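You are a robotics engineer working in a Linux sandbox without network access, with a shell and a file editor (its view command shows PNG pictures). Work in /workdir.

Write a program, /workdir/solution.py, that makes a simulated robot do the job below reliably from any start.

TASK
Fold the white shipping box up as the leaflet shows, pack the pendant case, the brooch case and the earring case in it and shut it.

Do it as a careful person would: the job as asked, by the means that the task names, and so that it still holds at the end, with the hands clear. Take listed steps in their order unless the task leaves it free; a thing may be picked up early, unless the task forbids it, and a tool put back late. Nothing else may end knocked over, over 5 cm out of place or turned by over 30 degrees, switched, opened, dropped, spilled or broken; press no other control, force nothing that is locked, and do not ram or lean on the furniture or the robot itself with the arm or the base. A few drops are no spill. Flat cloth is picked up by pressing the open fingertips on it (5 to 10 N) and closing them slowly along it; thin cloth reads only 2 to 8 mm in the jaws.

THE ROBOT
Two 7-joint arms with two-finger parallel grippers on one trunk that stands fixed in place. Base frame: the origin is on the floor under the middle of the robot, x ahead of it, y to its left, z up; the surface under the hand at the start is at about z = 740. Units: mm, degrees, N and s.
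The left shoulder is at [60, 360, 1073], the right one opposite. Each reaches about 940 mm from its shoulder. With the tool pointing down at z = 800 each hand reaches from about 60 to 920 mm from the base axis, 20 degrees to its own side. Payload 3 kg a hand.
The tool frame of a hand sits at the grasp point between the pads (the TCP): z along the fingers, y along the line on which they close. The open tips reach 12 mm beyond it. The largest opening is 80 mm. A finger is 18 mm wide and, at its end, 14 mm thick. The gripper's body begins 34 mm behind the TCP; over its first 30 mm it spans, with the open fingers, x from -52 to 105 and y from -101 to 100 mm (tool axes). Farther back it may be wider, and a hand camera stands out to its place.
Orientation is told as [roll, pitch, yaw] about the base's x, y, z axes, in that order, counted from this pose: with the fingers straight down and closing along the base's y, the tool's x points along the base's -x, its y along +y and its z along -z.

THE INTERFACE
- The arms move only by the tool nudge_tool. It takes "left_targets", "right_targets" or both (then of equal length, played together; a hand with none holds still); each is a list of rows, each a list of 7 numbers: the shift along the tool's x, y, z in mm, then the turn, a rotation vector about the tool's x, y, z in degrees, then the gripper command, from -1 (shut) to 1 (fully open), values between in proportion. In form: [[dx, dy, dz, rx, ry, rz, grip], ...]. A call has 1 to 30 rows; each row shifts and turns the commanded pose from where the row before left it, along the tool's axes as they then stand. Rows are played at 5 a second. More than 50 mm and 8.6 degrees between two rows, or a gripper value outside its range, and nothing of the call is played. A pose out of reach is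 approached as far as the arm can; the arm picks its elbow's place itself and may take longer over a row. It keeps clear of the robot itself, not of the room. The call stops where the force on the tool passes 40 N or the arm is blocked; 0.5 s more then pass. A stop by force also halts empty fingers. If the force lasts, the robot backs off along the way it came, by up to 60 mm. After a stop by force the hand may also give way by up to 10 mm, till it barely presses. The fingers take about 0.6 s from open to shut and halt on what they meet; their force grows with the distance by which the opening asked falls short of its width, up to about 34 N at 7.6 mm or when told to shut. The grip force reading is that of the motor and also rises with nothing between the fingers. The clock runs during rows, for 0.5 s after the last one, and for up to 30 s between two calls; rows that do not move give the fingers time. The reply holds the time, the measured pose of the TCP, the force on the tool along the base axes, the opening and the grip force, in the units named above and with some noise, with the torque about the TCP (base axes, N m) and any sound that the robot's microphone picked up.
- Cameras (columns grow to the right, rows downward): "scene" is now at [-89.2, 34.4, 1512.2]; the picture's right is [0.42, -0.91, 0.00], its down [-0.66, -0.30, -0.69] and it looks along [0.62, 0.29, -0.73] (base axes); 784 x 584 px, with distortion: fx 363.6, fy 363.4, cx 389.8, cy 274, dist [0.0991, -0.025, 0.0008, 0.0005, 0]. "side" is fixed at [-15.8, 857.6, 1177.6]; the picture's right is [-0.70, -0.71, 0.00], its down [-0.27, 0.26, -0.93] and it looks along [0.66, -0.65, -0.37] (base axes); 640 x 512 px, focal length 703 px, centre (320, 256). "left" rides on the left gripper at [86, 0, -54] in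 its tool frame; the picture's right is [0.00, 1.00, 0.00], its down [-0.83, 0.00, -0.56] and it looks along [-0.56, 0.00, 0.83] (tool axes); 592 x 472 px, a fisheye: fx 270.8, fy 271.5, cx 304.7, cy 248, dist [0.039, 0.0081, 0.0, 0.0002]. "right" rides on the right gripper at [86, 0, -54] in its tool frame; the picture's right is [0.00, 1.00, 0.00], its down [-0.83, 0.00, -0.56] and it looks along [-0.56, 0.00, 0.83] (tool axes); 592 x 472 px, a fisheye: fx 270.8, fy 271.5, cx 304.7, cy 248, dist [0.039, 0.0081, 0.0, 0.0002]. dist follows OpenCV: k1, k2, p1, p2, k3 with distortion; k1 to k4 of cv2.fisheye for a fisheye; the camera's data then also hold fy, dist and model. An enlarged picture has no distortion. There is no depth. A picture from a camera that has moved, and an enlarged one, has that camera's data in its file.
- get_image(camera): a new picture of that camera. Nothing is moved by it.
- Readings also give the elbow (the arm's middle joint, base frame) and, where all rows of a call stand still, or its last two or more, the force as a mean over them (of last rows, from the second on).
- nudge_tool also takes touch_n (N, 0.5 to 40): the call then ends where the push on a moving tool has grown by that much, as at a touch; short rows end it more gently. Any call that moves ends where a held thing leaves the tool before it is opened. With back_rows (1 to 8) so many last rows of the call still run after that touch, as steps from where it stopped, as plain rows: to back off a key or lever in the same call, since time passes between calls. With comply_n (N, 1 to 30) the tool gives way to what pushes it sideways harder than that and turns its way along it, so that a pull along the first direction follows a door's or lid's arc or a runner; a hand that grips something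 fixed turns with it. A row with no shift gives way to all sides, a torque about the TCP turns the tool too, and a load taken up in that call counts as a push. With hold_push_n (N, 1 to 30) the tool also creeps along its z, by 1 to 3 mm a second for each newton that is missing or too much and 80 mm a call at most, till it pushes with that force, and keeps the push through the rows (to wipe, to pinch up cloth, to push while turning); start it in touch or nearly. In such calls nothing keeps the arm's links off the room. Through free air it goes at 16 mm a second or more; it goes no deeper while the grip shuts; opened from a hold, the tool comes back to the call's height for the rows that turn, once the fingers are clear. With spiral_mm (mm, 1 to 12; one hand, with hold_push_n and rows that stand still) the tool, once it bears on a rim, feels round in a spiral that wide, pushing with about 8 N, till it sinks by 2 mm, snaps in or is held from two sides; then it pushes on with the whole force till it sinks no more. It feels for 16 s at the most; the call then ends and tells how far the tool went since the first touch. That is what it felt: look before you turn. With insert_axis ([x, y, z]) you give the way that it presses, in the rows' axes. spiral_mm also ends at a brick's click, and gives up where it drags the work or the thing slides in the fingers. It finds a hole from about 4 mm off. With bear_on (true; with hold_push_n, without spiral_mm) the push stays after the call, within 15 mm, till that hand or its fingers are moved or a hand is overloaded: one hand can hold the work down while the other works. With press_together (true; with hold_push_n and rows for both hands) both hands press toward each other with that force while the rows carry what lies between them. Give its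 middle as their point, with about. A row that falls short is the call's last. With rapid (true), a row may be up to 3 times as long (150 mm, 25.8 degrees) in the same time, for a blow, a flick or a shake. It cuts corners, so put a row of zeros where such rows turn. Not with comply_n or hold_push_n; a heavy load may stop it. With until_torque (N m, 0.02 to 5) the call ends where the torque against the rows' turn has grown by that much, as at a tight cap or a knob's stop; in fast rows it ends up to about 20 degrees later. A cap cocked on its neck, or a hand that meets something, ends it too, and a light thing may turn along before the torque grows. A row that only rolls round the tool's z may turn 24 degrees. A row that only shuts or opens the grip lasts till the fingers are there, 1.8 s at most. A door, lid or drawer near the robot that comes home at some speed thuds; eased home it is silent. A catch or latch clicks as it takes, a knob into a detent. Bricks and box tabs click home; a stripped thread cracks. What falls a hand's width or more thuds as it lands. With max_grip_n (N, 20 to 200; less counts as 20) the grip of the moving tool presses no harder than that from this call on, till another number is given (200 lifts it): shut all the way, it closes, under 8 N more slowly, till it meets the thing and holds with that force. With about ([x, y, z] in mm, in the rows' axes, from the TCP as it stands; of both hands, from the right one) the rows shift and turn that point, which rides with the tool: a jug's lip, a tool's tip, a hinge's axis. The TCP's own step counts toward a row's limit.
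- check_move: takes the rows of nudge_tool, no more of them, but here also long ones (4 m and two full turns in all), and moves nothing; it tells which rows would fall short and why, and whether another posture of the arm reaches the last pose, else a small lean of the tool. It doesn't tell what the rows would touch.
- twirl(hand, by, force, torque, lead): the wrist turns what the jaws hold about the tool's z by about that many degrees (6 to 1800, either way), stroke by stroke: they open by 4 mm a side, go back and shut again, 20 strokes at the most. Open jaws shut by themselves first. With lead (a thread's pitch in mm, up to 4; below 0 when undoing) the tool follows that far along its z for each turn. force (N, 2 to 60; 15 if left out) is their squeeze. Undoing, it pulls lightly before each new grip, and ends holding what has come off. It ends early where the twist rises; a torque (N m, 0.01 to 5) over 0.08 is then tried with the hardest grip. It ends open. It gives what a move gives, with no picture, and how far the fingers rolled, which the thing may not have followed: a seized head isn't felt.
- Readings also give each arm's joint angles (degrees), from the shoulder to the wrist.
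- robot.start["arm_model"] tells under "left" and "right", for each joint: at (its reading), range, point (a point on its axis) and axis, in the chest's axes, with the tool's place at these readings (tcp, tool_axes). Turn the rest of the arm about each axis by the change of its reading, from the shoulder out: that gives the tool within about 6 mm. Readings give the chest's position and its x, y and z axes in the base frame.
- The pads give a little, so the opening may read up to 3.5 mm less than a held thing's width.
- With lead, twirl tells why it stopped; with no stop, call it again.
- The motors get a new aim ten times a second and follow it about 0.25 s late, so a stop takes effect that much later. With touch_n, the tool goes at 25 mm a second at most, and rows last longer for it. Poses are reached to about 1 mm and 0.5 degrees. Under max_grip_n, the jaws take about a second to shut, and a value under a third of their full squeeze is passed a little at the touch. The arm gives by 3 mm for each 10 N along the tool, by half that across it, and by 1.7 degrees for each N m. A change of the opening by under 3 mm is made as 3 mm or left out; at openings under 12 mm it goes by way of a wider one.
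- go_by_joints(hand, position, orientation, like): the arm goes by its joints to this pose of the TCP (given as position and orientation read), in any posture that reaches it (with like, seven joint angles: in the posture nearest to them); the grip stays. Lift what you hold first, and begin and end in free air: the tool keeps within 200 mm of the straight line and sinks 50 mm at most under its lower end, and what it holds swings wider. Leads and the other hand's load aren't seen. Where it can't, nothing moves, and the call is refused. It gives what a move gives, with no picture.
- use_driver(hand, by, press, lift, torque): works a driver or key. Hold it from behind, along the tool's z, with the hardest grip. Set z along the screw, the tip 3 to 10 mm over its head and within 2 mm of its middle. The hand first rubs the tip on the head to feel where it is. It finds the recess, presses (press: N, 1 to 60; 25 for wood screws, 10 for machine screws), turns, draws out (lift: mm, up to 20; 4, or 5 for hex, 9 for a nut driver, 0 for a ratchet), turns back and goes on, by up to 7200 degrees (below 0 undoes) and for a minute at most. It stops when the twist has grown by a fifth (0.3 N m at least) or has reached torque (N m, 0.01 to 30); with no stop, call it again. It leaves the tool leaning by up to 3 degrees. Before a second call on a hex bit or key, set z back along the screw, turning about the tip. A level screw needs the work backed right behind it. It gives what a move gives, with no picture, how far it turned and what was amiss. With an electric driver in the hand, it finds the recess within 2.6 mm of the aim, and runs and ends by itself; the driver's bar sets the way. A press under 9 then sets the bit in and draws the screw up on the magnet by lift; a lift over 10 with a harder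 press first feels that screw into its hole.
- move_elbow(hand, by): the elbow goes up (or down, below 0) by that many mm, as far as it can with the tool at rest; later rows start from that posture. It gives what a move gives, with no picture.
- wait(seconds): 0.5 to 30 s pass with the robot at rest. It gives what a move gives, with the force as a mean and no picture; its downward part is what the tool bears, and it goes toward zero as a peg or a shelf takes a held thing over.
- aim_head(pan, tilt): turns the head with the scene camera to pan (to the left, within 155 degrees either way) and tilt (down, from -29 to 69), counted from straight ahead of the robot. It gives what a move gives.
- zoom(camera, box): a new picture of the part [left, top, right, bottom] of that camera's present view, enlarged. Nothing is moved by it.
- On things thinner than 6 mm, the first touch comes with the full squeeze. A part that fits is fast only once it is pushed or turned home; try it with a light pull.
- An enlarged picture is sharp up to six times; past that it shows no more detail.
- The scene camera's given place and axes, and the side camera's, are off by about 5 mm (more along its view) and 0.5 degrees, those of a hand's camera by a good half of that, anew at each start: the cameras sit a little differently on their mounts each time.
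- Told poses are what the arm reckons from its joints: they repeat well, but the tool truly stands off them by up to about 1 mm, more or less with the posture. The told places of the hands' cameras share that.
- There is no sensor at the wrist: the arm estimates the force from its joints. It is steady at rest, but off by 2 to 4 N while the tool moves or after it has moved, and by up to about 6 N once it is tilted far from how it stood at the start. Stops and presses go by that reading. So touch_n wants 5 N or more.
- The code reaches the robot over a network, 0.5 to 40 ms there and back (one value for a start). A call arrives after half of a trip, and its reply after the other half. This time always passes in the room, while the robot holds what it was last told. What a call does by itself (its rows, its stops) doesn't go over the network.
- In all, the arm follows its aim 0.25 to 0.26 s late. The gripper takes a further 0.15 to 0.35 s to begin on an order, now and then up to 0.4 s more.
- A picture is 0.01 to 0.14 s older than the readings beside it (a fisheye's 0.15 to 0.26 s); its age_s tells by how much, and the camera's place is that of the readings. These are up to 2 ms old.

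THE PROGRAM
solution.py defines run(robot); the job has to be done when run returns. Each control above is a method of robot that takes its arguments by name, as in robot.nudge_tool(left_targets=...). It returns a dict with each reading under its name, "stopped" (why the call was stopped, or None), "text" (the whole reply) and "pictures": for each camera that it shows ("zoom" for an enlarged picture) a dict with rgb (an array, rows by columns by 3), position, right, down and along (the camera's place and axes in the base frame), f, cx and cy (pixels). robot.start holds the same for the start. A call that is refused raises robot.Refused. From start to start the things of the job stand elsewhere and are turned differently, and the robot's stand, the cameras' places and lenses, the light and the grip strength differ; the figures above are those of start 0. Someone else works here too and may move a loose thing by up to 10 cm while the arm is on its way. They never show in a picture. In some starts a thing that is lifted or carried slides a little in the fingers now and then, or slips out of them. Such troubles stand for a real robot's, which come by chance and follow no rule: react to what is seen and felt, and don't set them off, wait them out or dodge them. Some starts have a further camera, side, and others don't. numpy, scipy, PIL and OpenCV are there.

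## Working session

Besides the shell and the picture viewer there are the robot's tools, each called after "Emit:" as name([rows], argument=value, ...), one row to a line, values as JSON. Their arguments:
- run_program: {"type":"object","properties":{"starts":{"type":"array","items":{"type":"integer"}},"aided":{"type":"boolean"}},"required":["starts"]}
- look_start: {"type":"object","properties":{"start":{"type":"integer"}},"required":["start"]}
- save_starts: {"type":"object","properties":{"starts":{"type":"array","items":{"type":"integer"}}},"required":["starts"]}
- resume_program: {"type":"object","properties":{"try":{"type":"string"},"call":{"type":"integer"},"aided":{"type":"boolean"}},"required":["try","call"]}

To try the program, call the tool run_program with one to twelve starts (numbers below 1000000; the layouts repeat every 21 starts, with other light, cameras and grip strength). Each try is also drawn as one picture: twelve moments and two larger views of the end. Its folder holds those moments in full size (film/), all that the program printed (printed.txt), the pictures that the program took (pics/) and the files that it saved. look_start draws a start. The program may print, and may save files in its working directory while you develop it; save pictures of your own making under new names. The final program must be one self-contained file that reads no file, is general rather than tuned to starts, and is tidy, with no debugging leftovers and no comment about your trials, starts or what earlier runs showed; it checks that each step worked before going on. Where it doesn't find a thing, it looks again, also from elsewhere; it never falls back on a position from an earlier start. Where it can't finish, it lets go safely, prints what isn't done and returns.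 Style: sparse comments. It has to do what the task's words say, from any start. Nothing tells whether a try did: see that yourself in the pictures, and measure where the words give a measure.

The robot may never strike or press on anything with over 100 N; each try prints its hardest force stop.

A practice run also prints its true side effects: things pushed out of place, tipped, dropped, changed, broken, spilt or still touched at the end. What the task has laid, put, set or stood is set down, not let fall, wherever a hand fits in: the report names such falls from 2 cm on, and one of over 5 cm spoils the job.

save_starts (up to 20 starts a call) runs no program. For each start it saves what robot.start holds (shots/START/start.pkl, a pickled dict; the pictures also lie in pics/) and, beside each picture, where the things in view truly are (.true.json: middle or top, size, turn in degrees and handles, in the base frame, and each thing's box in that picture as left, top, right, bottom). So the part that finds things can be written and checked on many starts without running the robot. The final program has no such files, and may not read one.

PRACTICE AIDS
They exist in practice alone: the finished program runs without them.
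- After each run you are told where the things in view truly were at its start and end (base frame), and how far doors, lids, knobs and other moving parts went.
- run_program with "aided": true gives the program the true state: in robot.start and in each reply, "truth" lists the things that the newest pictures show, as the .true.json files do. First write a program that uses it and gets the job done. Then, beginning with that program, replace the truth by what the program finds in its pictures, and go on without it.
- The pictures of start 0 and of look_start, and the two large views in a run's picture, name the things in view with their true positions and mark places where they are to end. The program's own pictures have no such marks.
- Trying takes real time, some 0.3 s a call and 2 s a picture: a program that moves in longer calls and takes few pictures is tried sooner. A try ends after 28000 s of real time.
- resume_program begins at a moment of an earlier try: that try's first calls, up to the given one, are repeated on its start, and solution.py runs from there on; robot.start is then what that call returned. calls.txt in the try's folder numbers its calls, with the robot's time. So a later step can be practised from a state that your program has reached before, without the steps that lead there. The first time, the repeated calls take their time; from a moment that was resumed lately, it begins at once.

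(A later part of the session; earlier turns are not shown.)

Emit:
run_program(starts=[23,24,26,29,32,39], aided=true)

```text
start 23: the program ran to its end; ended at 936 s after 583 calls; force stops 0; side effects: none; picture: runs/078_start23/film.png
truly, at the start (base frame, mm): white shipping box middle [620.0, 120.0, 741.0], turned -180.0 degrees; pendant case middle [561.0, 415.0, 756.0], turned -69.0 degrees; white shipping box inside top [620.0, 118.0, 743.0], turned -180.0 degrees; brooch case middle [637.0, 452.0, 756.0], turned -64.0 degrees; earring case middle [712.0, 489.0, 756.0], turned -59.0 degrees; white shipping box right back ear middle [500.0, 24.0, 741.0], turned to 0.0 degrees (shut 90.0, open 0.0); white shipping box right side middle [499.0, 120.0, 741.0], turned to 0.0 degrees (shut 90.0, open 0.0); white shipping box right lid wing middle [510.0, -70.0, 741.0], turned to 0.0 degrees (shut 90.0, open 0.0); white shipping box right front ear middle [499.0, 217.0, 741.0], turned to -0.0 degrees (shut 90.0, open 0.0); white shipping box back wall middle [620.0, 24.0, 741.0], turned to -0.0 degrees (shut 90.0, open 0.0); order board middle [637.0, 452.0, 743.0], turned -64.0 degrees; white shipping box lid middle [620.0, -67.0, 741.0], turned to 0.0 degrees (shut 90.0, open 0.0); white shipping box inner wall middle [620.0, 270.0, 741.0], turned to 0.0 degrees (shut 90.0, open 0.0); white shipping box front wall middle [620.0, 215.0, 741.0], turned to -0.0 degrees (shut 90.0, open 0.0); white shipping box wall top middle [620.0, 243.0, 741.0], turned to -0.0 degrees (shut 90.0, open 0.0); white shipping box lid flap middle [620.0, -153.0, 741.0], turned to 0.0 degrees (shut 90.0, open 0.0)
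truly, at the end (base frame, mm): white shipping box middle [505.0, 116.0, 741.0], turned 180.0 degrees; pendant case middle [451.0, 114.0, 753.0], turned -91.0 degrees; white shipping box inside top [505.0, 114.0, 743.0], turned 180.0 degrees; brooch case middle [510.0, 115.0, 753.0], turned -90.0 degrees; earring case middle [563.0, 113.0, 753.0], turned -91.0 degrees; white shipping box wall top middle [505.0, 184.0, 790.0], turned to 80.4 degrees (shut 90.0, open 0.0); white shipping box right front ear middle [437.0, 184.0, 766.0], turned to 89.6 degrees (shut 90.0, open 0.0); order board middle [637.0, 452.0, 743.0], turned -64.0 degrees; white shipping box front wall middle [505.0, 187.0, 766.0], turned to 89.5 degrees (shut 90.0, open 0.0); white shipping box inner wall middle [505.0, 180.0, 767.0], turned to 98.6 degrees (shut 90.0, open 0.0); white shipping box lid flap middle [505.0, 176.0, 767.0], turned to 86.0 degrees (shut 90.0, open 0.0); white shipping box left front ear middle [572.0, 184.0, 766.0], turned to 89.6 degrees (shut 90.0, open 0.0); white shipping box lid middle [505.0, 109.0, 788.0], turned to 93.7 degrees (shut 90.0, open 0.0); white shipping box right side middle [408.0, 116.0, 766.0], turned to 89.4 degrees (shut 90.0, open 0.0); white shipping box right lid wing middle [413.0, 111.0, 770.0], turned to 91.9 degrees (shut 90.0, open 0.0); white shipping box right back ear middle [435.0, 47.0, 766.0], turned to 89.5 degrees (shut 90.0, open 0.0)
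truly, parts that move: white shipping box right back ear turns from 90 (shut) to 0 (open) degrees: 0 at the start, -18.1 to 157.7 on the way, 89.5 at the end; white shipping box right side turns from 90 (shut) to 0 (open) degrees: 0 at the start, 0 to 144.1 on the way, 89.4 at the end; white shipping box right lid wing turns from 90 (shut) to 0 (open) degrees: 0 at the start, 0 to 155.6 on the way, 91.9 at the end; white shipping box right front ear turns from 90 (shut) to 0 (open) degrees: -0 at the start, -17.7 to 140.2 on the way, 89.6 at the end; white shipping box back wall turns from 90 (shut) to 0 (open) degrees: -0 at the start, -1.5 to 90.6 on the way, 87.4 at the end; white shipping box lid turns from 90 (shut) to 0 (open) degrees: 0 at the start, -2.5 to 93.7 on the way, 93.7 at the end; white shipping box inner wall turns from 90 (shut) to 0 (open) degrees: 0 at the start, 0 to 109.7 on the way, 98.6 at the end; white shipping box front wall turns from 90 (shut) to 0 (open) degrees: -0 at the start, -0.1 to 91 on the way, 89.5 at the end
  CHEAT o67 near front ear 72/90

start 24: the program ran to its end; ended at 967 s after 613 calls; force stops 5, the hardest at 55 N; side effects: pendant case was let fall 4 cm into its place; picture: runs/078_start24/film.png
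truly, at the start (base frame, mm): white shipping box middle [670.0, 120.0, 741.0], turned -180.0 degrees; pendant case middle [506.0, 445.0, 756.0], turned -104.0 degrees; white shipping box inside top [670.0, 118.0, 743.0], turned -180.0 degrees; brooch case middle [590.0, 432.0, 756.0], turned -99.0 degrees; earring case middle [672.0, 420.0, 756.0], turned -94.0 degrees; white shipping box back wall middle [670.0, 24.0, 741.0], turned to -0.0 degrees (shut 90.0, open 0.0); white shipping box lid middle [670.0, -67.0, 741.0], turned to 0.0 degrees (shut 90.0, open 0.0); white shipping box right back ear middle [550.0, 24.0, 741.0], turned to 0.0 degrees (shut 90.0, open 0.0); white shipping box right lid wing middle [560.0, -70.0, 741.0], turned to 0.0 degrees (shut 90.0, open 0.0); white shipping box right side middle [549.0, 120.0, 741.0], turned to 0.0 degrees (shut 90.0, open 0.0); white shipping box left back ear middle [790.0, 24.0, 741.0], turned to 0.0 degrees (shut 90.0, open 0.0); white shipping box left lid wing middle [780.0, -70.0, 741.0], turned to 0.0 degrees (shut 90.0, open 0.0); order board middle [590.0, 432.0, 743.0], turned -99.0 degrees; white shipping box lid flap middle [670.0, -153.0, 741.0], turned to 0.0 degrees (shut 90.0, open 0.0); white shipping box left side middle [791.0, 120.0, 741.0], turned to 0.0 degrees (shut 90.0, open 0.0); box leaflet middle [930.0, 60.0, 873.0], turned -90.0 degrees
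truly, at the end (base frame, mm): white shipping box middle [508.0, 117.0, 741.0], turned -178.0 degrees; pendant case middle [455.0, 124.0, 753.0], turned -90.0 degrees; white shipping box inside top [508.0, 115.0, 743.0], turned -178.0 degrees; brooch case middle [590.0, 432.0, 756.0], turned -99.0 degrees; earring case middle [672.0, 420.0, 756.0], turned -94.0 degrees; white shipping box lid flap middle [515.0, -86.0, 880.0], turned to 63.5 degrees (shut 90.0, open 0.0); white shipping box right lid wing middle [422.0, -35.0, 833.0], turned to 92.4 degrees (shut 90.0, open 0.0); white shipping box lid middle [514.0, -41.0, 817.0], turned to -0.1 degrees (shut 90.0, open 0.0); white shipping box wall top middle [504.0, 217.0, 783.0], turned to 48.2 degrees (shut 90.0, open 0.0); order board middle [590.0, 432.0, 743.0], turned -99.0 degrees; white shipping box inner wall middle [505.0, 193.0, 792.0], turned to 65.3 degrees (shut 90.0, open 0.0); white shipping box front wall middle [505.0, 203.0, 761.0], turned to 52.1 degrees (shut 90.0, open 0.0); white shipping box right front ear middle [436.0, 185.0, 767.0], turned to 84.6 degrees (shut 90.0, open 0.0); white shipping box left lid wing middle [603.0, -28.0, 833.0], turned to 95.4 degrees (shut 90.0, open 0.0); white shipping box left front ear middle [573.0, 189.0, 766.0], turned to 86.4 degrees (shut 90.0, open 0.0); white shipping box back wall middle [511.0, 27.0, 758.0], turned to 41.5 degrees (shut 90.0, open 0.0)
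truly, parts that move: white shipping box back wall turns from 90 (shut) to 0 (open) degrees: -0 at the start, -1 to 44.9 on the way, 41.5 at the end; white shipping box lid turns from 90 (shut) to 0 (open) degrees: 0 at the start, -2.5 to 12.1 on the way, -0.1 at the end; white shipping box right back ear turns from 90 (shut) to 0 (open) degrees: 0 at the start, -20 to 157.4 on the way, 92.6 at the end; white shipping box right lid wing turns from 90 (shut) to 0 (open) degrees: 0 at the start, 0 to 155.6 on the way, 92.4 at the end; white shipping box right side turns from 90 (shut) to 0 (open) degrees: 0 at the start, 0 to 144.9 on the way, 86.4 at the end; white shipping box left back ear turns from 90 (shut) to 0 (open) degrees: 0 at the start, -28.6 to 163.6 on the way, 95.2 at the end; white shipping box left lid wing turns from 90 (shut) to 0 (open) degrees: 0 at the start, 0 to 160.5 on the way, 95.4 at the end; white shipping box lid flap turns from 90 (shut) to 0 (open) degrees: 0 at the start, 0 to 109 on the way, 63.5 at the end
  CHEAT place o3 [-4.  -2.7 -0. ]
  CHEAT place o5 [-4.1 -2.6 -0.4]
  CHEAT place o7 [-4.4 -2.3 -0.5]
  CHEAT o83 front 89/52
packing the pendant case: stopped in row 5 (left hand): the force on the tool changed by as much as was asked; the commanded pose now lies on the row's line, as far along as the tool got
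packing the pendant case: stopped in row 1 (left hand): the force on the tool passed its limit at 47 N (the readings are from after the stop); the commanded pose is now the measured one
packing the pendant case: stopped in row 1 (left hand): the force on the tool passed its limit at 48 N (the readings are from after the stop); the commanded pose is now the measured one
packing the pendant case: stopped in row 1 (left hand): the force on the tool passed its limit at 55 N (the readings are from after the stop); the commanded pose is now the measured one
packing the pendant case: stopped in row 1 (left hand): the force on the tool passed its limit at 50 N (the readings are from after the stop); the commanded pose is now the measured one
packing the pendant case: stopped in row 1 (left hand): the force on the tool passed its limit at 48 N (the readings are from after the stop); the commanded pose is now the measured one
TROUBLE 958.6 gave up

start 26: the program ran to its end; ended at 863 s after 524 calls; force stops 6, the hardest at 47 N; side effects: none; picture: runs/078_start26/film.png
truly, at the start (base frame, mm): white shipping box middle [670.0, 120.0, 741.0], turned -180.0 degrees; pendant case middle [596.0, 363.0, 756.0], turned -15.0 degrees; white shipping box inside top [670.0, 118.0, 743.0], turned -180.0 degrees; brooch case middle [610.0, 447.0, 756.0], turned -9.0 degrees; earring case middle [623.0, 529.0, 756.0], turned -4.0 degrees; white shipping box lid middle [670.0, -66.0, 741.0], turned to 0.0 degrees (shut 90.0, open 0.0); white shipping box back wall middle [670.0, 24.0, 741.0], turned to -0.0 degrees (shut 90.0, open 0.0); white shipping box right lid wing middle [560.0, -69.0, 741.0], turned to 0.0 degrees (shut 90.0, open 0.0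); white shipping box right back ear middle [550.0, 25.0, 741.0], turned to 0.0 degrees (shut 90.0, open 0.0); white shipping box lid flap middle [670.0, -152.0, 741.0], turned to 0.0 degrees (shut 90.0, open 0.0); white shipping box left lid wing middle [780.0, -69.0, 741.0], turned to 0.0 degrees (shut 90.0, open 0.0); white shipping box left back ear middle [790.0, 25.0, 741.0], turned to 0.0 degrees (shut 90.0, open 0.0); white shipping box right side middle [549.0, 120.0, 741.0], turned to 0.0 degrees (shut 90.0, open 0.0); white shipping box left side middle [791.0, 120.0, 741.0], turned to 0.0 degrees (shut 90.0, open 0.0); box leaflet middle [930.0, 60.0, 873.0], turned -90.0 degrees; white shipping box front wall middle [670.0, 216.0, 741.0], turned to -0.0 degrees (shut 90.0, open 0.0)
truly, at the end (base frame, mm): white shipping box middle [513.0, 13.0, 742.0], turned 179.0 degrees; pendant case middle [596.0, 363.0, 756.0], turned -15.0 degrees; white shipping box inside top [513.0, 12.0, 743.0], turned 179.0 degrees; brooch case middle [610.0, 447.0, 756.0], turned -9.0 degrees; earring case middle [623.0, 529.0, 756.0], turned -4.0 degrees; white shipping box lid flap middle [508.0, -259.0, 742.0], turned to 0.0 degrees (shut 90.0, open 0.0); white shipping box right lid wing middle [400.0, -174.0, 742.0], turned to 0.1 degrees (shut 90.0, open 0.0); white shipping box lid middle [510.0, -173.0, 741.0], turned to 0.0 degrees (shut 90.0, open 0.0); white shipping box right back ear middle [441.0, -53.0, 767.0], turned to 91.9 degrees (shut 90.0, open 0.0); order board middle [610.0, 447.0, 743.0], turned -9.0 degrees; white shipping box back wall middle [511.0, -82.0, 742.0], turned to -0.0 degrees (shut 90.0, open 0.0); white shipping box left lid wing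 middle [620.0, -178.0, 742.0], turned to 0.3 degrees (shut 90.0, open 0.0); white shipping box left back ear middle [582.0, -54.0, 766.0], turned to 93.5 degrees (shut 90.0, open 0.0); white shipping box right side middle [415.0, 15.0, 766.0], turned to 86.6 degrees (shut 90.0, open 0.0); white shipping box wall top middle [515.0, 113.0, 783.0], turned to 55.9 degrees (shut 90.0, open 0.0); white shipping box inner wall middle [514.0, 93.0, 799.0], turned to 37.8 degrees (shut 90.0, open 0.0)
truly, parts that move: white shipping box lid turns from 90 (shut) to 0 (open) degrees: 0 at the start, 0 to 1.8 on the way, 0 at the end; white shipping box back wall turns from 90 (shut) to 0 (open) degrees: -0 at the start, -1.1 to 3 on the way, -0 at the end; white shipping box right lid wing turns from 90 (shut) to 0 (open) degrees: 0 at the start, 0 to 0.1 on the way, 0.1 at the end; white shipping box right back ear turns from 90 (shut) to 0 (open) degrees: 0 at the start, -21.3 to 157.3 on the way, 91.9 at the end; white shipping box lid flap turns from 90 (shut) to 0 (open) degrees: 0 at the start, 0 to 0 on the way, 0 at the end; white shipping box left lid wing turns from 90 (shut) to 0 (open) degrees: 0 at the start, 0 to 0.3 on the way, 0.3 at the end; white shipping box left back ear turns from 90 (shut) to 0 (open) degrees: 0 at the start, -28.9 to 159.1 on the way, 93.5 at the end; white shipping box right side turns from 90 (shut) to 0 (open) degrees: 0 at the start, 0 to 145.3 on the way, 86.6 at the end
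locking the front wall: stopped in row 2 (right hand): the force on the tool passed its limit at 47 N (the readings are from after the stop); the commanded pose is now the measured one
locking the front wall: stopped in row 4 (left hand): the force on the tool passed its limit at 44 N (the readings are from after the stop); the commanded pose is now the measured one
locking the front wall: stopped in row 4 (left hand): the force on the tool passed its limit at 45 N (the readings are from after the stop); the commanded pose is now the measured one
locking the front wall: stopped in row 4 (left hand): the force on the tool passed its limit at 44 N (the readings are from after the stop); the commanded pose is now the measured one
locking the front wall: stopped in row 30 (left hand): the force on the tool passed its limit at 40 N (the readings are from after the stop); the commanded pose is now the measured one
locking the front wall: stopped in row 4 (left hand): the force on the tool passed its limit at 46 N (the readings are from after the stop); the commanded pose is now the measured one
TROUBLE 850.7 gave up

start 29: the program ran to its end; ended at 940 s after 577 calls; force stops 0; side effects: none; picture: runs/078_start29/film.png
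truly, at the start (base frame, mm): white shipping box middle [670.0, 120.0, 741.0], turned -180.0 degrees; pendant case middle [597.0, 485.0, 756.0], turned -117.0 degrees; white shipping box inside top [670.0, 118.0, 743.0], turned -180.0 degrees; brooch case middle [676.0, 453.0, 756.0], turned -112.0 degrees; earring case middle [753.0, 422.0, 756.0], turned -107.0 degrees; white shipping box back wall middle [670.0, 24.0, 741.0], turned to -0.0 degrees (shut 90.0, open 0.0); white shipping box right back ear middle [550.0, 24.0, 741.0], turned to 0.0 degrees (shut 90.0, open 0.0); white shipping box lid middle [670.0, -67.0, 741.0], turned to 0.0 degrees (shut 90.0, open 0.0); white shipping box right lid wing middle [560.0, -70.0, 741.0], turned to 0.0 degrees (shut 90.0, open 0.0); order board middle [676.0, 453.0, 743.0], turned -112.0 degrees; white shipping box right front ear middle [549.0, 217.0, 741.0], turned to -0.0 degrees (shut 90.0, open 0.0); white shipping box right side middle [549.0, 120.0, 741.0], turned to 0.0 degrees (shut 90.0, open 0.0); white shipping box lid flap middle [670.0, -153.0, 741.0], turned to 0.0 degrees (shut 90.0, open 0.0); white shipping box left back ear middle [790.0, 24.0, 741.0], turned to 0.0 degrees (shut 90.0, open 0.0); white shipping box left lid wing middle [780.0, -70.0, 741.0], turned to 0.0 degrees (shut 90.0, open 0.0); white shipping box inner wall middle [670.0, 270.0, 741.0], turned to 0.0 degrees (shut 90.0, open 0.0)
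truly, at the end (base frame, mm): white shipping box middle [505.0, 116.0, 741.0], turned 179.0 degrees; pendant case middle [449.0, 114.0, 753.0], turned -92.0 degrees; white shipping box inside top [505.0, 114.0, 743.0], turned 179.0 degrees; brooch case middle [509.0, 112.0, 753.0], turned -92.0 degrees; earring case middle [564.0, 112.0, 753.0], turned -91.0 degrees; white shipping box wall top middle [506.0, 185.0, 789.0], turned to 91.9 degrees (shut 90.0, open 0.0); white shipping box right front ear middle [438.0, 185.0, 766.0], turned to 89.6 degrees (shut 90.0, open 0.0); white shipping box front wall middle [506.0, 188.0, 766.0], turned to 89.4 degrees (shut 90.0, open 0.0); white shipping box inner wall middle [506.0, 181.0, 766.0], turned to 87.2 degrees (shut 90.0, open 0.0); white shipping box lid flap middle [506.0, 176.0, 767.0], turned to 85.8 degrees (shut 90.0, open 0.0); white shipping box left front ear middle [573.0, 184.0, 766.0], turned to 89.6 degrees (shut 90.0, open 0.0); order board middle [676.0, 453.0, 743.0], turned -112.0 degrees; white shipping box lid middle [505.0, 109.0, 788.0], turned to 93.8 degrees (shut 90.0, open 0.0); white shipping box right side middle [408.0, 117.0, 766.0], turned to 89.7 degrees (shut 90.0, open 0.0); white shipping box right lid wing middle [413.0, 113.0, 770.0], turned to 91.7 degrees (shut 90.0, open 0.0); white shipping box back wall middle [504.0, 43.0, 766.0], turned to 87.4 degrees (shut 90.0, open 0.0)
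truly, parts that move: white shipping box back wall turns from 90 (shut) to 0 (open) degrees: -0 at the start, -2.1 to 90.6 on the way, 87.4 at the end; white shipping box right back ear turns from 90 (shut) to 0 (open) degrees: 0 at the start, -19 to 157.1 on the way, 89.4 at the end; white shipping box lid turns from 90 (shut) to 0 (open) degrees: 0 at the start, -2.5 to 93.8 on the way, 93.8 at the end; white shipping box right lid wing turns from 90 (shut) to 0 (open) degrees: 0 at the start, 0 to 155.2 on the way, 91.7 at the end; white shipping box right front ear turns from 90 (shut) to 0 (open) degrees: -0 at the start, -18.7 to 140.6 on the way, 89.6 at the end; white shipping box right side turns from 90 (shut) to 0 (open) degrees: 0 at the start, 0 to 144.5 on the way, 89.7 at the end; white shipping box lid flap turns from 90 (shut) to 0 (open) degrees: 0 at the start, 0 to 107.3 on the way, 85.8 at the end; white shipping box left back ear turns from 90 (shut) to 0 (open) degrees: 0 at the start, -21.8 to 158.2 on the way, 89.4 at the end

start 32: the program ran to its end; ended at 469 s after 279 calls; force stops 2, the hardest at 111 N; side effects: none; picture: runs/078_start32/film.png
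truly, at the start (base frame, mm): white shipping box middle [670.0, 120.0, 741.0], turned -180.0 degrees; pendant case middle [618.0, 384.0, 756.0], turned -44.0 degrees; white shipping box inside top [670.0, 118.0, 743.0], turned -180.0 degrees; brooch case middle [671.0, 450.0, 756.0], turned -39.0 degrees; earring case middle [723.0, 515.0, 756.0], turned -34.0 degrees; white shipping box right back ear middle [550.0, 24.0, 741.0], turned to 0.0 degrees (shut 90.0, open 0.0); white shipping box right lid wing middle [560.0, -70.0, 741.0], turned to 0.0 degrees (shut 90.0, open 0.0); white shipping box right side middle [549.0, 120.0, 741.0], turned to 0.0 degrees (shut 90.0, open 0.0); order board middle [671.0, 450.0, 743.0], turned -39.0 degrees; white shipping box lid middle [670.0, -67.0, 741.0], turned to 0.0 degrees (shut 90.0, open 0.0); white shipping box back wall middle [670.0, 24.0, 741.0], turned to -0.0 degrees (shut 90.0, open 0.0); white shipping box right front ear middle [549.0, 217.0, 741.0], turned to -0.0 degrees (shut 90.0, open 0.0); white shipping box lid flap middle [670.0, -153.0, 741.0], turned to 0.0 degrees (shut 90.0, open 0.0)
truly, at the end (base frame, mm): white shipping box middle [505.0, 37.0, 742.0], turned -177.0 degrees; pendant case middle [618.0, 384.0, 756.0], turned -44.0 degrees; white shipping box inside top [505.0, 35.0, 743.0], turned -177.0 degrees; brooch case middle [671.0, 450.0, 756.0], turned -39.0 degrees; earring case middle [723.0, 515.0, 756.0], turned -34.0 degrees; white shipping box lid flap middle [521.0, -235.0, 742.0], turned to -0.0 degrees (shut 90.0, open 0.0); white shipping box right lid wing middle [406.0, -158.0, 742.0], turned to 0.2 degrees (shut 90.0, open 0.0); white shipping box lid middle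 [516.0, -149.0, 742.0], turned to 0.0 degrees (shut 90.0, open 0.0); white shipping box right back ear middle [438.0, -34.0, 767.0], turned to 93.6 degrees (shut 90.0, open 0.0); white shipping box back wall middle [511.0, -59.0, 742.0], turned to -0.0 degrees (shut 90.0, open 0.0); white shipping box left lid wing middle [626.0, -146.0, 742.0], turned to 0.1 degrees (shut 90.0, open 0.0); order board middle [671.0, 450.0, 743.0], turned -39.0 degrees; white shipping box wall top middle [500.0, 137.0, 783.0], turned to 54.1 degrees (shut 90.0, open 0.0); white shipping box left back ear middle [580.0, -26.0, 767.0], turned to 92.0 degrees (shut 90.0, open 0.0); white shipping box inner wall middle [501.0, 113.0, 791.0], turned to 60.7 degrees (shut 90.0, open 0.0); white shipping box front wall middle [500.0, 123.0, 761.0], turned to 52.2 degrees (shut 90.0, open 0.0)
truly, parts that move: white shipping box right back ear turns from 90 (shut) to 0 (open) degrees: 0 at the start, -19.7 to 158.8 on the way, 93.6 at the end; white shipping box right lid wing turns from 90 (shut) to 0 (open) degrees: 0 at the start, 0 to 0.2 on the way, 0.2 at the end; white shipping box right side turns from 90 (shut) to 0 (open) degrees: 0 at the start, 0 to 144.7 on the way, 86.3 at the end; white shipping box lid turns from 90 (shut) to 0 (open) degrees: 0 at the start, 0 to 1.9 on the way, 0 at the end; white shipping box back wall turns from 90 (shut) to 0 (open) degrees: -0 at the start, -0.6 to 1.9 on the way, -0 at the end; white shipping box right front ear turns from 90 (shut) to 0 (open) degrees: -0 at the start, -19.3 to 141.2 on the way, 84.5 at the end; white shipping box lid flap turns from 90 (shut) to 0 (open) degrees: 0 at the start, 0 to 0 on the way, -0 at the end; white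 shipping box inner wall turns from 90 (shut) to 0 (open) degrees: 0 at the start, 0 to 110.4 on the way, 60.7 at the end
locking the front wall: stopped in row 4 (right hand): the force on the tool passed its limit at 111 N (the readings are from after the stop); the commanded pose is now the measured one
locking the front wall: stopped in row 4 (right hand): the force on the tool passed its limit at 43 N (the readings are from after the stop); the commanded pose is now the measured one
locking the front wall: a pose is out of reach
locking the front wall: a pose is out of reach
locking the front wall: a pose is out of reach
locking the front wall: a pose is out of reach
TROUBLE 461.0 gave up
getting clear: a pose is out of reach

start 39: the program ran to its end; ended at 985 s after 615 calls; force stops 1, the hardest at 40 N; side effects: none; picture: runs/078_start39/film.png
truly, at the start (base frame, mm): white shipping box middle [670.0, 120.0, 741.0], turned -180.0 degrees; pendant case middle [634.0, 399.0, 756.0], turned -77.0 degrees; white shipping box inside top [670.0, 118.0, 743.0], turned -180.0 degrees; brooch case middle [715.0, 425.0, 756.0], turned -72.0 degrees; earring case middle [794.0, 451.0, 756.0], turned -67.0 degrees; white shipping box right back ear middle [550.0, 25.0, 741.0], turned to 0.0 degrees (shut 90.0, open 0.0); white shipping box right lid wing middle [560.0, -69.0, 741.0], turned to 0.0 degrees (shut 90.0, open 0.0); white shipping box right side middle [549.0, 120.0, 741.0], turned to 0.0 degrees (shut 90.0, open 0.0); white shipping box right front ear middle [549.0, 217.0, 741.0], turned to -0.0 degrees (shut 90.0, open 0.0); white shipping box back wall middle [670.0, 24.0, 741.0], turned to -0.0 degrees (shut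 90.0, open 0.0); order board middle [715.0, 425.0, 743.0], turned -72.0 degrees; white shipping box lid middle [670.0, -66.0, 741.0], turned to 0.0 degrees (shut 90.0, open 0.0); white shipping box inner wall middle [670.0, 270.0, 741.0], turned to 0.0 degrees (shut 90.0, open 0.0); white shipping box lid flap middle [670.0, -152.0, 741.0], turned to 0.0 degrees (shut 90.0, open 0.0); white shipping box wall top middle [670.0, 243.0, 741.0], turned to -0.0 degrees (shut 90.0, open 0.0); white shipping box front wall middle [670.0, 216.0, 741.0], turned to -0.0 degrees (shut 90.0, open 0.0)
truly, at the end (base frame, mm): white shipping box middle [503.0, 118.0, 741.0], turned 180.0 degrees; pendant case middle [448.0, 113.0, 753.0], turned -90.0 degrees; white shipping box inside top [503.0, 116.0, 743.0], turned 180.0 degrees; brooch case middle [508.0, 113.0, 753.0], turned -90.0 degrees; earring case middle [560.0, 113.0, 753.0], turned -89.0 degrees; white shipping box wall top middle [503.0, 187.0, 790.0], turned to 86.3 degrees (shut 90.0, open 0.0); white shipping box right front ear middle [436.0, 187.0, 766.0], turned to 89.6 degrees (shut 90.0, open 0.0); white shipping box front wall middle [503.0, 190.0, 766.0], turned to 89.4 degrees (shut 90.0, open 0.0); white shipping box inner wall middle [503.0, 183.0, 766.0], turned to 92.8 degrees (shut 90.0, open 0.0); white shipping box lid flap middle [503.0, 178.0, 765.0], turned to 85.2 degrees (shut 90.0, open 0.0); white shipping box left front ear middle [571.0, 186.0, 766.0], turned to 89.6 degrees (shut 90.0, open 0.0); white shipping box lid middle [503.0, 111.0, 787.0], turned to 94.5 degrees (shut 90.0, open 0.0); order board middle [715.0, 425.0, 743.0], turned -72.0 degrees; white shipping box right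 side middle [406.0, 118.0, 766.0], turned to 89.8 degrees (shut 90.0, open 0.0); white shipping box right lid wing middle [412.0, 114.0, 769.0], turned to 92.3 degrees (shut 90.0, open 0.0); white shipping box back wall middle [503.0, 45.0, 766.0], turned to 87.5 degrees (shut 90.0, open 0.0)
truly, parts that move: white shipping box right back ear turns from 90 (shut) to 0 (open) degrees: 0 at the start, -19.6 to 158.4 on the way, 89.4 at the end; white shipping box right lid wing turns from 90 (shut) to 0 (open) degrees: 0 at the start, 0 to 156 on the way, 92.3 at the end; white shipping box right side turns from 90 (shut) to 0 (open) degrees: 0 at the start, 0 to 144.7 on the way, 89.8 at the end; white shipping box right front ear turns from 90 (shut) to 0 (open) degrees: -0 at the start, -19.3 to 141.1 on the way, 89.6 at the end; white shipping box back wall turns from 90 (shut) to 0 (open) degrees: -0 at the start, -0.9 to 90.6 on the way, 87.5 at the end; white shipping box lid turns from 90 (shut) to 0 (open) degrees: 0 at the start, -2.6 to 94.5 on the way, 94.5 at the end; white shipping box inner wall turns from 90 (shut) to 0 (open) degrees: 0 at the start, 0 to 110.5 on the way, 92.8 at the end; white shipping box lid flap turns from 90 (shut) to 0 (open) degrees: 0 at the start, 0 to 110.5 on the way, 85.2 at the end
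raising the sides: stopped in row 7 (left hand): the force on the tool passed its limit at 40 N (the readings are from after the stop); the commanded pose is now the measured one
```

```bash
cd /workdir; sed -n '/== 5/,$p' runs/078_start32/out.txt | cut -c1-150; awk '$2>345' runs/078_start32/log.txt | cut -c1-200 | head -60
```

```text
== 5 raising the front wall t=319.3
  328 o51 [502.5  40.3   2.9] e[-0.5  0.3 -0.1] 360/462 s0.89/286
  333 o53 [502.9  40.5   2.8] e[-0.1  0.5 -0.2] 184/241 s0.80/148H
  354 o55 [503.6  40.6   2.9] e[-0.4  0.6 -0.1] 168/228 s0.87/114H ri=23/23
  383 o57 [503.9  41.3   2.9] e[-0.1  0.3 -0.1] 203/247 s0.83/144H fr=52/52
== 6 locking the front wall t=383.0
  390 o59 [504.5  40.2   2.9] e[ 0.5 -0.8 -0.1] 307/509 s0.75/311 nfe=78/84
  395 o61 [504.5  39.4   2.8] e[ 0.5 -1.6 -0.2] 143/224 s0.85/105H
  429 o63 [503.6  41.    3.2] e[-0.4 -0.  -0.8] 338/552 s0.73/328
  434 o65 [503.7  41.2   3.2] e[-0.3  0.2 -0.8] 248/338 s0.84/153H
205 348.9 wait:wait l[0.7 159.6 57.7]F[-3 6 4]w0.0g24 r[1.1 -48 13.8]F[-2 -2 20]w50.0g1 
206 351.4 start_flap:10 L[0.4 191.7 18.6]F[-1 0 -1]w0.0g24 r[1.2 -47.9 13.8]F[-2 -2 20]w50.0g0 
207 352.5 rise:3 L[-0.2 192 90.3]F[-1 2 -2]w0.0g24 r[1.2 -47.8 13.8]F[-1 -2 19]w50.0g0 
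208 353.6 wait:wait l[0.1 192.2 90.2]F[-1 1 -2]w0.0g25 r[1.2 -47.8 13.8]F[-2 -2 20]w50.0g1 
211 354.6 rise:1 L[-0.4 192.1 100.1]F[-1 1 -0]w0.0g24 r[0.5 -47.7 13.8]F[-1 -1 20]w50.0g0 
212 357.7 over:13 L[-0 192.8 100.4]F[-2 2 -3]w0.0g24 r[0.7 -47.8 13.8]F[-1 -2 20]w50.0g0 
213 359.1 raise_front:4 L[0 193.2 16 ]F[-2 2 -3]w0.0g24 r[0.7 -47.7 13.8]F[-1 -1 20]w50.0g0 
214 365.6 raise_front:30 L[0.1 84.7 65.4]F[-3 4 -0]w0.0g24 r[0.8 -47.7 13.8]F[-1 -0 19]w50.0g0 
215 366.7 raise_front:3 L[0.2 77.8 64.5]F[-3 6 2]w0.0g24 r[0.8 -47.7 13.8]F[-0 -0 19]w50.0g0 
216 375.2 wait:wait l[0.2 77.8 64.4]F[-3 6 2]w0.0g24 r[0.9 -47.7 13.8]F[-1 -0 19]w50.0g1 
217 377.9 raise_front:11 L[-0.2 175.1 81.7]F[-2 2 -2]w0.0g24 r[0.9 -47.6 13.8]F[-0 -1 19]w50.0g1 
218 378.9 rise:2 L[-0.3 175.1 129.9]F[-3 4 -2]w0.0g24 r[0.9 -47.6 13.8]F[0 -0 18]w50.0g0 
219 382.0 over:13 L[0.3 170 150 ]F[-1 1 -0]w0.0g24 r[0.9 -47.5 13.8]F[-0 -0 19]w50.0g1 
220 383.0 wait:wait l[0.5 170 150.1]F[-1 1 -0]w0.0g24 r[0.9 -47.5 13.8]F[-0 -0 19]w50.0g0 
223 386.2 over:12 L[-99.7 150.1 149.9]F[-2 2 -0]w0.0g24 r[0.7 -48.2 13.8]F[0 0 19]w50.0g1 
224 387.7 rise:5 l[-99.8 150.2 149.8]F[-2 1 -0]w0.0g24 R[-1.6 -49.6 130.4]F[-0 3 0]w49.9g0 
225 388.9 over:3 l[-99.7 150.3 149.7]F[-1 1 -0]w0.0g24 R[0 -159.4 129.6]F[-2 2 0]w79.9g0 
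226 389.9 wait:wait l[-99.7 150.3 149.7]F[-1 1 -0]w0.0g24 r[0 -159.4 129.6]F[-1 1 1]w79.9g0 
229 391.6 bear_down:5 l[-100.2 151.4 149.7]F[-0 0 0]w0.0g24 R[-0.3 -160.6 22.7]F[-0 1 -0]w79.9g0 
230 393.7 bear_down:8 l[-100.6 151.5 149.9]F[-0 0 0]w0.0g24 R[-0.4 -160.2 15.8]F[-7 -3 24]w79.6g0 
231 394.7 wait:wait l[-100.6 151.5 149.9]F[-0 0 0]w0.0g24 r[-0.4 -160.2 15.8]F[-7 -3 24]w79.6g0 
234 396.3 over:4 L[-164.6 -15.5 130.1]F[-0 0 -0]w0.0g24 r[-0.1 -159.5 15.8]F[-6 -2 24]w79.6g0 
235 397.6 bend:4 L[-163.7 -14.6 49.6]F[-2 -1 -1]w0.0g24 r[-0.1 -159.5 15.8]F[-7 -2 24]w79.6g0 
236 400.9 bend:14 L[-108.4 -14.8 53.2]F[-5 -1 -1]w0.0g25 r[0.1 -159.4 15.8]F[-6 -2 23]w79.6g0 
237 404.5 wait:wait l[-108.3 -14.8 53.2]F[-5 -1 -1]w0.0g24 r[0.2 -159.4 15.8]F[-6 -2 23]w79.6g0 
238 406.4 bend:7 L[-164.3 -14.7 55 ]F[-1 0 -2]w0.0g24 r[0.2 -159.4 15.8]F[-5 -2 23]w79.6g0 
239 407.3 rise:2 L[-164.3 -14.9 110 ]F[-2 -0 -1]w0.0g24 r[0.2 -159.4 15.8]F[-5 -3 23]w79.6g0 
240 408.0 rise:1 L[-164.1 -14.9 129.9]F[-1 1 -0]w0.0g24 r[0.2 -159.4 15.8]F[-6 -2 23]w79.6g0 
241 410.1 over:8 L[164.4 -13.8 130.5]F[-2 -0 0]w0.0g24 r[0.2 -159.4 15.8]F[-6 -2 23]w79.6g0 
242 411.4 bend:4 L[163.9 -14.4 49.9]F[-1 1 0]w0.0g24 r[0.2 -159.4 15.8]F[-6 -2 23]w79.6g0 
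243 415.1 bend:14 L[110 -14.7 54 ]F[7 2 -4]w0.0g24 r[0.2 -159 15.8]F[-6 -2 23]w79.6g0 
244 418.6 wait:wait l[110 -14.7 54 ]F[7 2 -4]w0.0g24 r[0.2 -159 15.8]F[-6 -2 23]w79.6g0 
245 420.5 bend:7 L[163.1 -15.3 54.8]F[-1 1 -2]w0.0g24 r[0.2 -159 15.8]F[-5 -2 23]w79.6g0 
246 421.4 rise:2 L[163.3 -15.4 110.3]F[-1 -0 -1]w0.0g24 r[0.2 -159 15.8]F[-5 -2 23]w79.6g0 
247 422.2 rise:1 L[163.4 -15.3 130 ]F[-0 0 0]w0.0g24 r[0.2 -159 15.8]F[-5 -2 22]w79.6g0 
248 425.1 over:12 L[-0.7 169.3 150.2]F[-1 -1 -1]w60.0g0 r[0.2 -159 15.8]F[-5 -2 22]w79.8g0 
249 426.7 rise:5 l[-0.4 169.1 150.1]F[-2 -1 -0]w60.0g0 R[-0.4 -158.8 130 ]F[0 1 -1]w79.9g0 
250 427.7 over:2 l[-0.4 169.1 150.2]F[-2 -0 -0]w60.0g0 R[0.1 -98.1 129.5]F[-0 1 -2]w79.9g0 
251 428.7 wait:wait l[-0.4 169.3 150.2]F[-2 0 -0]w60.0g0 r[0.1 -98.1 129.9]F[-1 0 -0]w79.9g0 
254 430.4 bear_down:5 l[1.3 167.6 150.2]F[-2 0 -0]w60.0g0 R[0.4 -97.6 23.4]F[-1 -2 0]w79.9g0 
255 432.5 bear_down:8 l[1 167.6 150.4]F[-2 -0 -0]w60.0g0 R[0.2 -98 15.8]F[-5 -2 18]w79.9g0 
256 433.4 bear_down:2 l[0.9 167.6 150.5]F[-2 0 -0]w60.0g0 R[0.2 -98 15.8]F[-7 -2 23]w79.9g0 
257 434.4 wait:wait l[0.9 167.6 150.4]F[-2 0 -0]w60.0g0 r[0.2 -97.9 15.8]F[-7 -2 23]w79.9g1 
260 435.9 roll_front:4 L[-0.6 171.8 90.2]F[-1 0 0]w60.0g0 r[0.1 -98.2 15.8]F[-7 -2 22]w79.9g0 
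261 442.2 roll_front:29 L[0.3 54.3 57.7]F[-1 3 4]w47.2g0 r[0.2 -98.2 15.8]F[-6 -2 22]w79.9g0 
262 445.7 roll_front:15 L[0.5 60.4 30.6]F[-2 3 7]w27.2g4 r[0.3 -98.2 15.8]F[-6 -2 22]w79.9g1 
263 447.5 lock_front:3 L[0.5 58.8 25.5]F[0 -1 3]w30.1g1 r[0.3 -98.2 15.8]F[-6 -2 22]w79.9g0 
264 449.0 grip:4 L[1.1 63.4 27.3]F[-2 2 3]w10.2g31 r[2.2 -100.2 16.1]F[-0 1 2]w79.8g0 stopped in row 4 (right hand): the force on the tool passed its limit at 11 
265 450.6 _take_stop:5 l[1.2 63.4 27.6]F[-1 2 3]w10.2g31 R[2.2 -100.1 15.8]F[-5 -6 23]w79.8g0 
266 452.7 grip:4 L[0.7 62.4 27.8]F[-2 -2 -1]w34.2g1 r[2.3 -99.9 15.8]F[-5 -6 23]w79.8g0 
267 454.8 back_off:8 L[0.3 59.3 65.3]F[0 2 -1]w34.0g1 r[2.4 -99.7 15.8]F[-4 -6 23]w79.8g0 
268 455.9 rise:3 L[0.9 58.4 109.1]F[-0 -1 -1]w33.8g0 r[2.5 -99.7 15.7]F[-5 -5 23]w79.8g0 left hand out of reach, approached as far as the arm can: row 3 (row 3: the arm would meet the other arm; short
269 457.3 _take_stop:4 l[1.2 58.5 108.7]F[-1 0 -1]w33.8g0 R[2.3 -99.6 16.1]F[2 -1 3]w79.8g0 stopped in row 4 (right hand): the force on the tool passed its limit at 43 
270 458.8 back_off:8 L[0.8 55.5 128.4]F[-0 1 -1]w33.8g0 r[2.9 -99.3 16 ]F[1 -1 5]w79.8g0 left hand out of reach, approached as far as the arm can: row 5 (row 5: the arm would meet the other arm; short
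271 459.5 back_off:8 L[0.8 55.6 128.2]F[-0 1 -1]w33.8g0 r[2.9 -99.3 16 ]F[1 -1 5]w79.8g0 left hand out of reach, approached as far as the arm can: row 1 (row 1: the arm would meet the other arm; short
272 460.3 back_off:8 L[0.8 55.6 128.2]F[-0 1 -1]w33.8g0 r[2.9 -99.3 16 ]F[1 -1 5]w79.8g0 left hand out of reach, approached as far as the arm can: row 1 (row 1: the arm would meet the other arm; short
273 461.0 back_off:8 L[0.8 55.6 128.2]F[-0 1 -1]w33.8g0 r[2.9 -99.3 16 ]F[1 -1 5]w79.8g0 left hand out of reach, approached as far as the arm can: row 1 (row 1: the arm would meet the other arm; short
275 461.7 back_off:8 L[0.8 55.6 128.2]F[-0 1 -1]w33.8g0 r[2.9 -99.3 16 ]F[1 -1 5]w79.8g0 left hand out of reach, approached as far as the arm can: row 1 (row 1: the arm would meet the other arm; short
276 463.9 over:8 L[-34.2 361.6 239.4]F[-2 -0 -0]w79.8g0 r[3.1 -98.9 16.1]F[2 0 4]w79.8g0 
277 465.0 tuck_elbow:move_elbow l[-33.9 361.6 240.3]F[-2 0 -1]w79.8g0 r[3.1 -98.9 16 ]F[2 -1 5]w79.8g0 left hand out of reach, approached as far as the arm can: row 1
```

View /workdir/runs/078_start32/film.png

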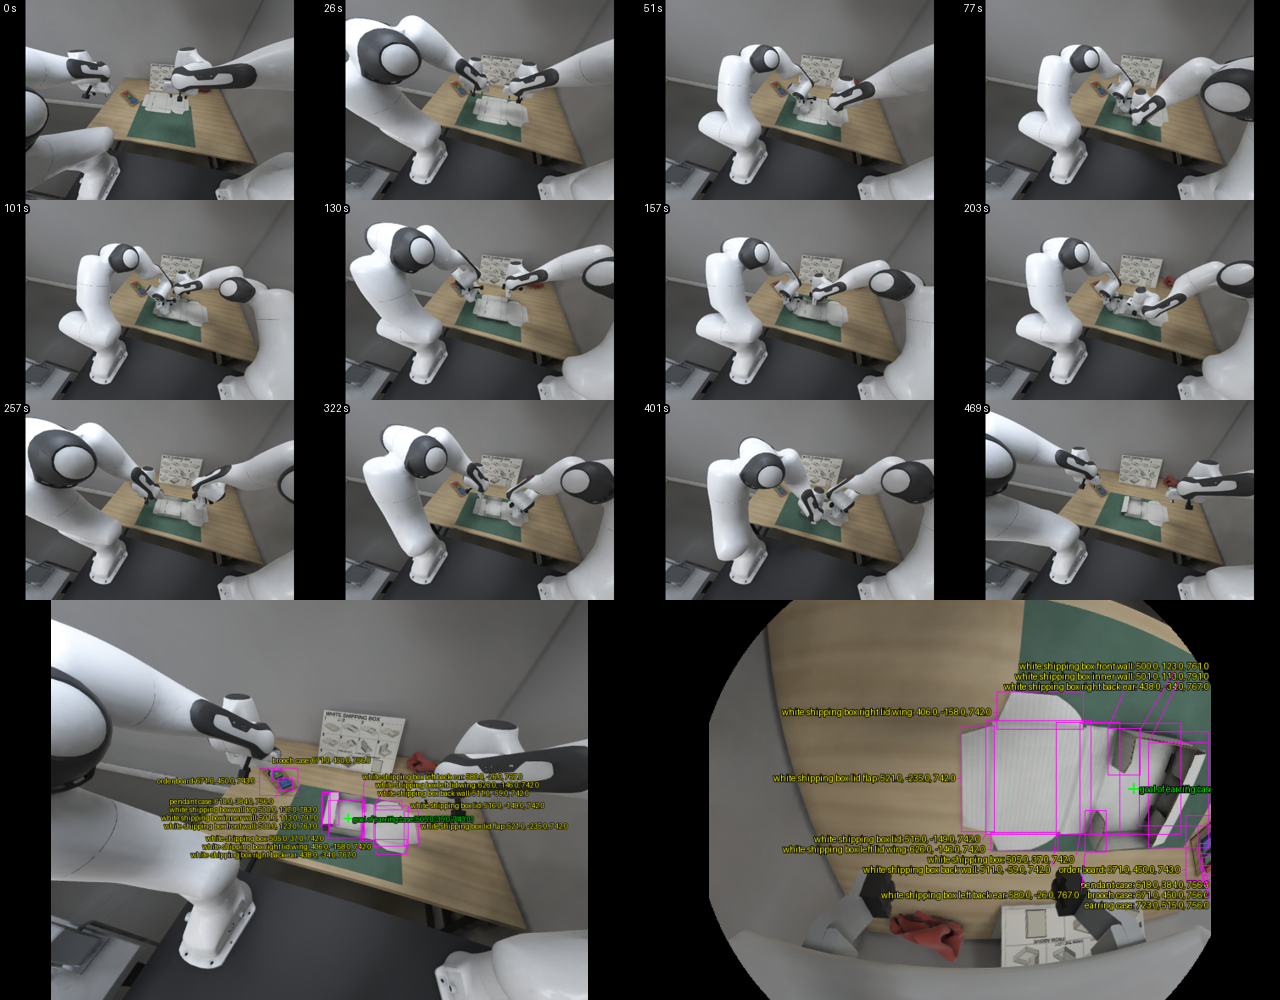

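```bash
cd /workdir; for r in 23 24 26 29 39; do echo "--- $r"; grep -E " (roll_front|lock_front|grip|_take_stop):" runs/078_start$r/log.txt | awk '$2<530' | head -13 | sed -E 's/ r\[[^]]*\](F\[[^]]*\])w[0-9.]*g[0-9]*/ r\1/' | cut -c1-175; done
```

```text
--- 23
259 433.2 roll_front:4 L[-0.1 171.9 90.5]F[-1 1 2]w60.4g0 rF[-8 0 24] 
260 439.5 roll_front:29 L[0.1 55.1 57.3]F[-1 3 4]w47.8g0 rF[-7 -0 23] 
261 443.7 roll_front:15 L[0.4 60.1 31 ]F[1 -1 3]w24.5g14 rF[-4 -0 5] stopped in row 15 (left hand): the held thing left the tool; the commanded 
262 445.0 _take_stop:4 l[0.4 60.1 31.2]F[1 -1 4]w24.5g14 R[0.8 -98.6 16.6]F[-9 -4 26]w79.7g0 
263 445.9 roll_front:2 L[0.7 60.3 30.4]F[-2 3 11]w24.5g15 rF[-9 -4 26] 
264 447.6 lock_front:3 L[-0.1 60.5 24 ]F[-1 -3 4]w30.9g1 rF[-9 -4 26] 
265 449.1 grip:4 L[0.6 67.2 24.8]F[-3 16 11]w11.2g20 rF[-8 -4 24] 
266 450.4 lock_front:4 L[0.6 67.3 24.8]F[0 1 6]w11.1g20 rF[-8 -4 25] 
267 452.3 lock_front:7 L[0.6 68.8 24.4]F[1 -9 4]w9.5g20 rF[-6 0 25] 
268 454.2 lock_front:7 L[0.6 68.4 24.9]F[-2 -3 4]w10.9g20 rF[-6 0 25] heard: click, click
269 455.5 lock_front:4 L[0.6 69 24.3]F[3 -2 2]w9.4g20 rF[-6 -0 25] 
270 457.9 grip:4 L[-0.2 68.8 24 ]F[1 1 2]w30.4g0 rF[-6 0 25] 
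280 473.6 grip:4 L[-0.1 68.7 42.5]F[-0 1 1]w9.5g20 rF[1 1 1] 
--- 24
267 455.2 roll_front:4 L[-0.1 171.7 89.6]F[-1 -1 -0]w60.4g0 rF[-7 0 24] 
268 461.6 roll_front:29 L[0.5 55 56.3]F[-3 2 4]w46.7g0 rF[-7 -0 24] 
269 465.4 roll_front:15 L[1.4 59.4 30.6]F[-2 2 7]w27.6g4 rF[-7 -2 24] 
270 466.5 lock_front:3 L[0.6 58.5 25 ]F[-2 -2 3]w31.0g1 rF[-7 -2 25] 
271 468.3 grip:4 L[1.2 65.5 25.9]F[-2 16 8]w10.4g43 rF[-5 -6 25] 
272 469.6 lock_front:4 L[1.2 65.5 25.9]F[0 3 6]w10.4g43 rF[-5 -5 24] 
273 471.6 lock_front:7 L[0.8 66.8 25.6]F[1 -6 5]w9.1g44 rF[-4 -2 24] 
274 473.5 lock_front:7 L[0.7 66.7 26.9]F[-1 1 6]w10.1g43 rF[-3 -1 23] 
275 475.6 lock_front:8 L[0.5 67.8 25.4]F[0 -9 5]w9.7g43 rF[-3 -0 22] 
276 477.8 lock_front:8 L[0.7 67.4 26.6]F[-1 3 7]w10.4g43 rF[-3 -0 22] heard: click, click
277 479.1 lock_front:4 L[0.8 68 24.7]F[2 -1 3]w9.3g43 rF[-3 -1 22] 
278 480.9 grip:4 L[0.3 69 24.9]F[1 -0 3]w30.2g0 rF[-3 -1 22] 
288 496.1 grip:4 L[-0.4 68.9 42.2]F[-0 -1 1]w9.3g43 rF[-1 -0 -0] 
--- 26
266 456.6 roll_front:4 L[0.5 171.1 90.7]F[-0 -0 -0]w59.8g0 rF[-4 -3 26] 
267 463.0 roll_front:29 L[-0.1 54.3 57.8]F[1 2 1]w46.3g0 rF[-4 -3 26] 
268 466.7 roll_front:16 L[0.9 59.9 31.9]F[1 4 7]w27.8g5 rF[-4 -2 25] 
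269 468.4 lock_front:3 L[-0.1 59.3 25.5]F[3 2 2]w29.0g3 rF[-4 -3 26] 
270 469.6 grip:4 L[0.6 65.4 28.4]F[2 -0 1]w9.8g44 rF[1 -1 3] stopped in row 2 (right hand): the force on the tool passed its limit at 47 
271 471.1 _take_stop:5 l[0.7 65.3 28.9]F[2 0 1]w9.8g44 R[1 -98.7 17.2]F[-1 -2 24]w79.9g0 
272 473.5 grip:4 L[-0.2 64.4 28.7]F[1 -4 -2]w33.6g1 rF[-2 -2 25] 
--- 29
256 437.9 roll_front:4 L[-0.8 170.9 89.6]F[-1 1 1]w60.0g0 rF[-5 -2 21] 
257 444.2 roll_front:29 L[1 55.7 58.5]F[-1 4 5]w48.1g0 rF[-6 -3 22] 
258 448.3 roll_front:15 L[1.5 62 32.5]F[-1 0 1]w28.3g2 rF[1 -0 2] stopped in row 15 (left hand): the held thing left the tool; the commanded 
259 449.6 _take_stop:4 l[1.3 62 32.3]F[-1 1 -0]w27.1g2 R[0.1 -98 17 ]F[0 0 1]w79.8g0 stopped in row 3 (left hand): the held thing left the tool; the commanded p 
260 450.9 _take_stop:4 l[1.3 62 32.7]F[0 1 -0]w27.1g2 R[0.1 -98 16.6]F[-7 -3 25]w79.8g0 
261 451.8 roll_front:2 L[1.2 61.5 30.3]F[-2 6 8]w27.9g5 rF[-7 -3 25] 
262 453.8 lock_front:3 L[0.8 60.6 25.4]F[-1 2 4]w29.8g2 rF[-6 -3 24] 
263 455.9 grip:4 L[1.2 66.7 26 ]F[-1 18 6]w14.2g24 rF[-6 -6 24] 
264 457.7 lock_front:4 L[1.2 68 26.3]F[-1 9 7]w10.7g30 rF[-4 -7 24] 
265 459.6 lock_front:7 L[1.2 68.7 25.7]F[2 -4 4]w9.4g26 rF[-4 -6 24] 
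266 461.5 lock_front:7 L[1.2 68.4 26.1]F[-1 2 3]w10.3g29 rF[-3 -6 23] heard: click, click
267 462.8 lock_front:4 L[0.9 69.2 24.9]F[5 1 -1]w9.4g25 rF[-4 -6 25] 
268 465.4 grip:4 L[0.6 69.2 25.1]F[-0 1 -1]w30.4g0 rF[-4 -6 24] 
--- 39
57 71.8 _take_stop:4 L[14.3 26.2 16.7]F[-3 6 27]w79.9g0 rF[-0 -0 -1] 
295 488.0 roll_front:4 L[-0 171.2 90.7]F[-1 0 -0]w60.0g0 rF[-6 -3 26] 
296 494.3 roll_front:29 L[0.9 54.8 57 ]F[0 2 2]w48.2g0 rF[-6 -4 26] 
297 497.8 roll_front:15 L[0.7 60.4 31.3]F[-2 4 7]w27.1g4 rF[-5 -3 26] 
298 499.5 lock_front:3 L[0.3 60.4 25.5]F[-1 4 4]w26.4g18 rF[-6 -4 26] 
299 500.9 grip:4 L[0.3 65.4 25.8]F[-3 17 11]w15.6g27 rF[-5 -5 27] 
300 502.2 lock_front:4 L[0.8 67.3 26 ]F[-0 6 5]w10.8g28 rF[-5 -6 26] 
301 504.1 lock_front:7 L[0.3 68 25.4]F[0 -6 3]w9.4g28 rF[-4 -5 26] 
302 506.0 lock_front:7 L[0.6 67.6 26.5]F[1 1 3]w10.3g28 rF[-4 -5 26] heard: click, click
303 507.3 lock_front:4 L[0.5 68.2 24.9]F[3 -1 -4]w9.4g28 rF[-4 -5 25] 
304 509.0 grip:4 L[0.5 68.7 25.6]F[-1 1 -2]w30.5g0 rF[-4 -4 26] 
314 523.2 grip:4 L[0.1 68.2 41.5]F[-1 0 -1]w9.6g28 rF[-0 -0 1] 
316 527.8 grip:4 L[0.3 68.3 42.5]F[0 1 -1]w33.6g0 rF[-0 -0 1] 
```

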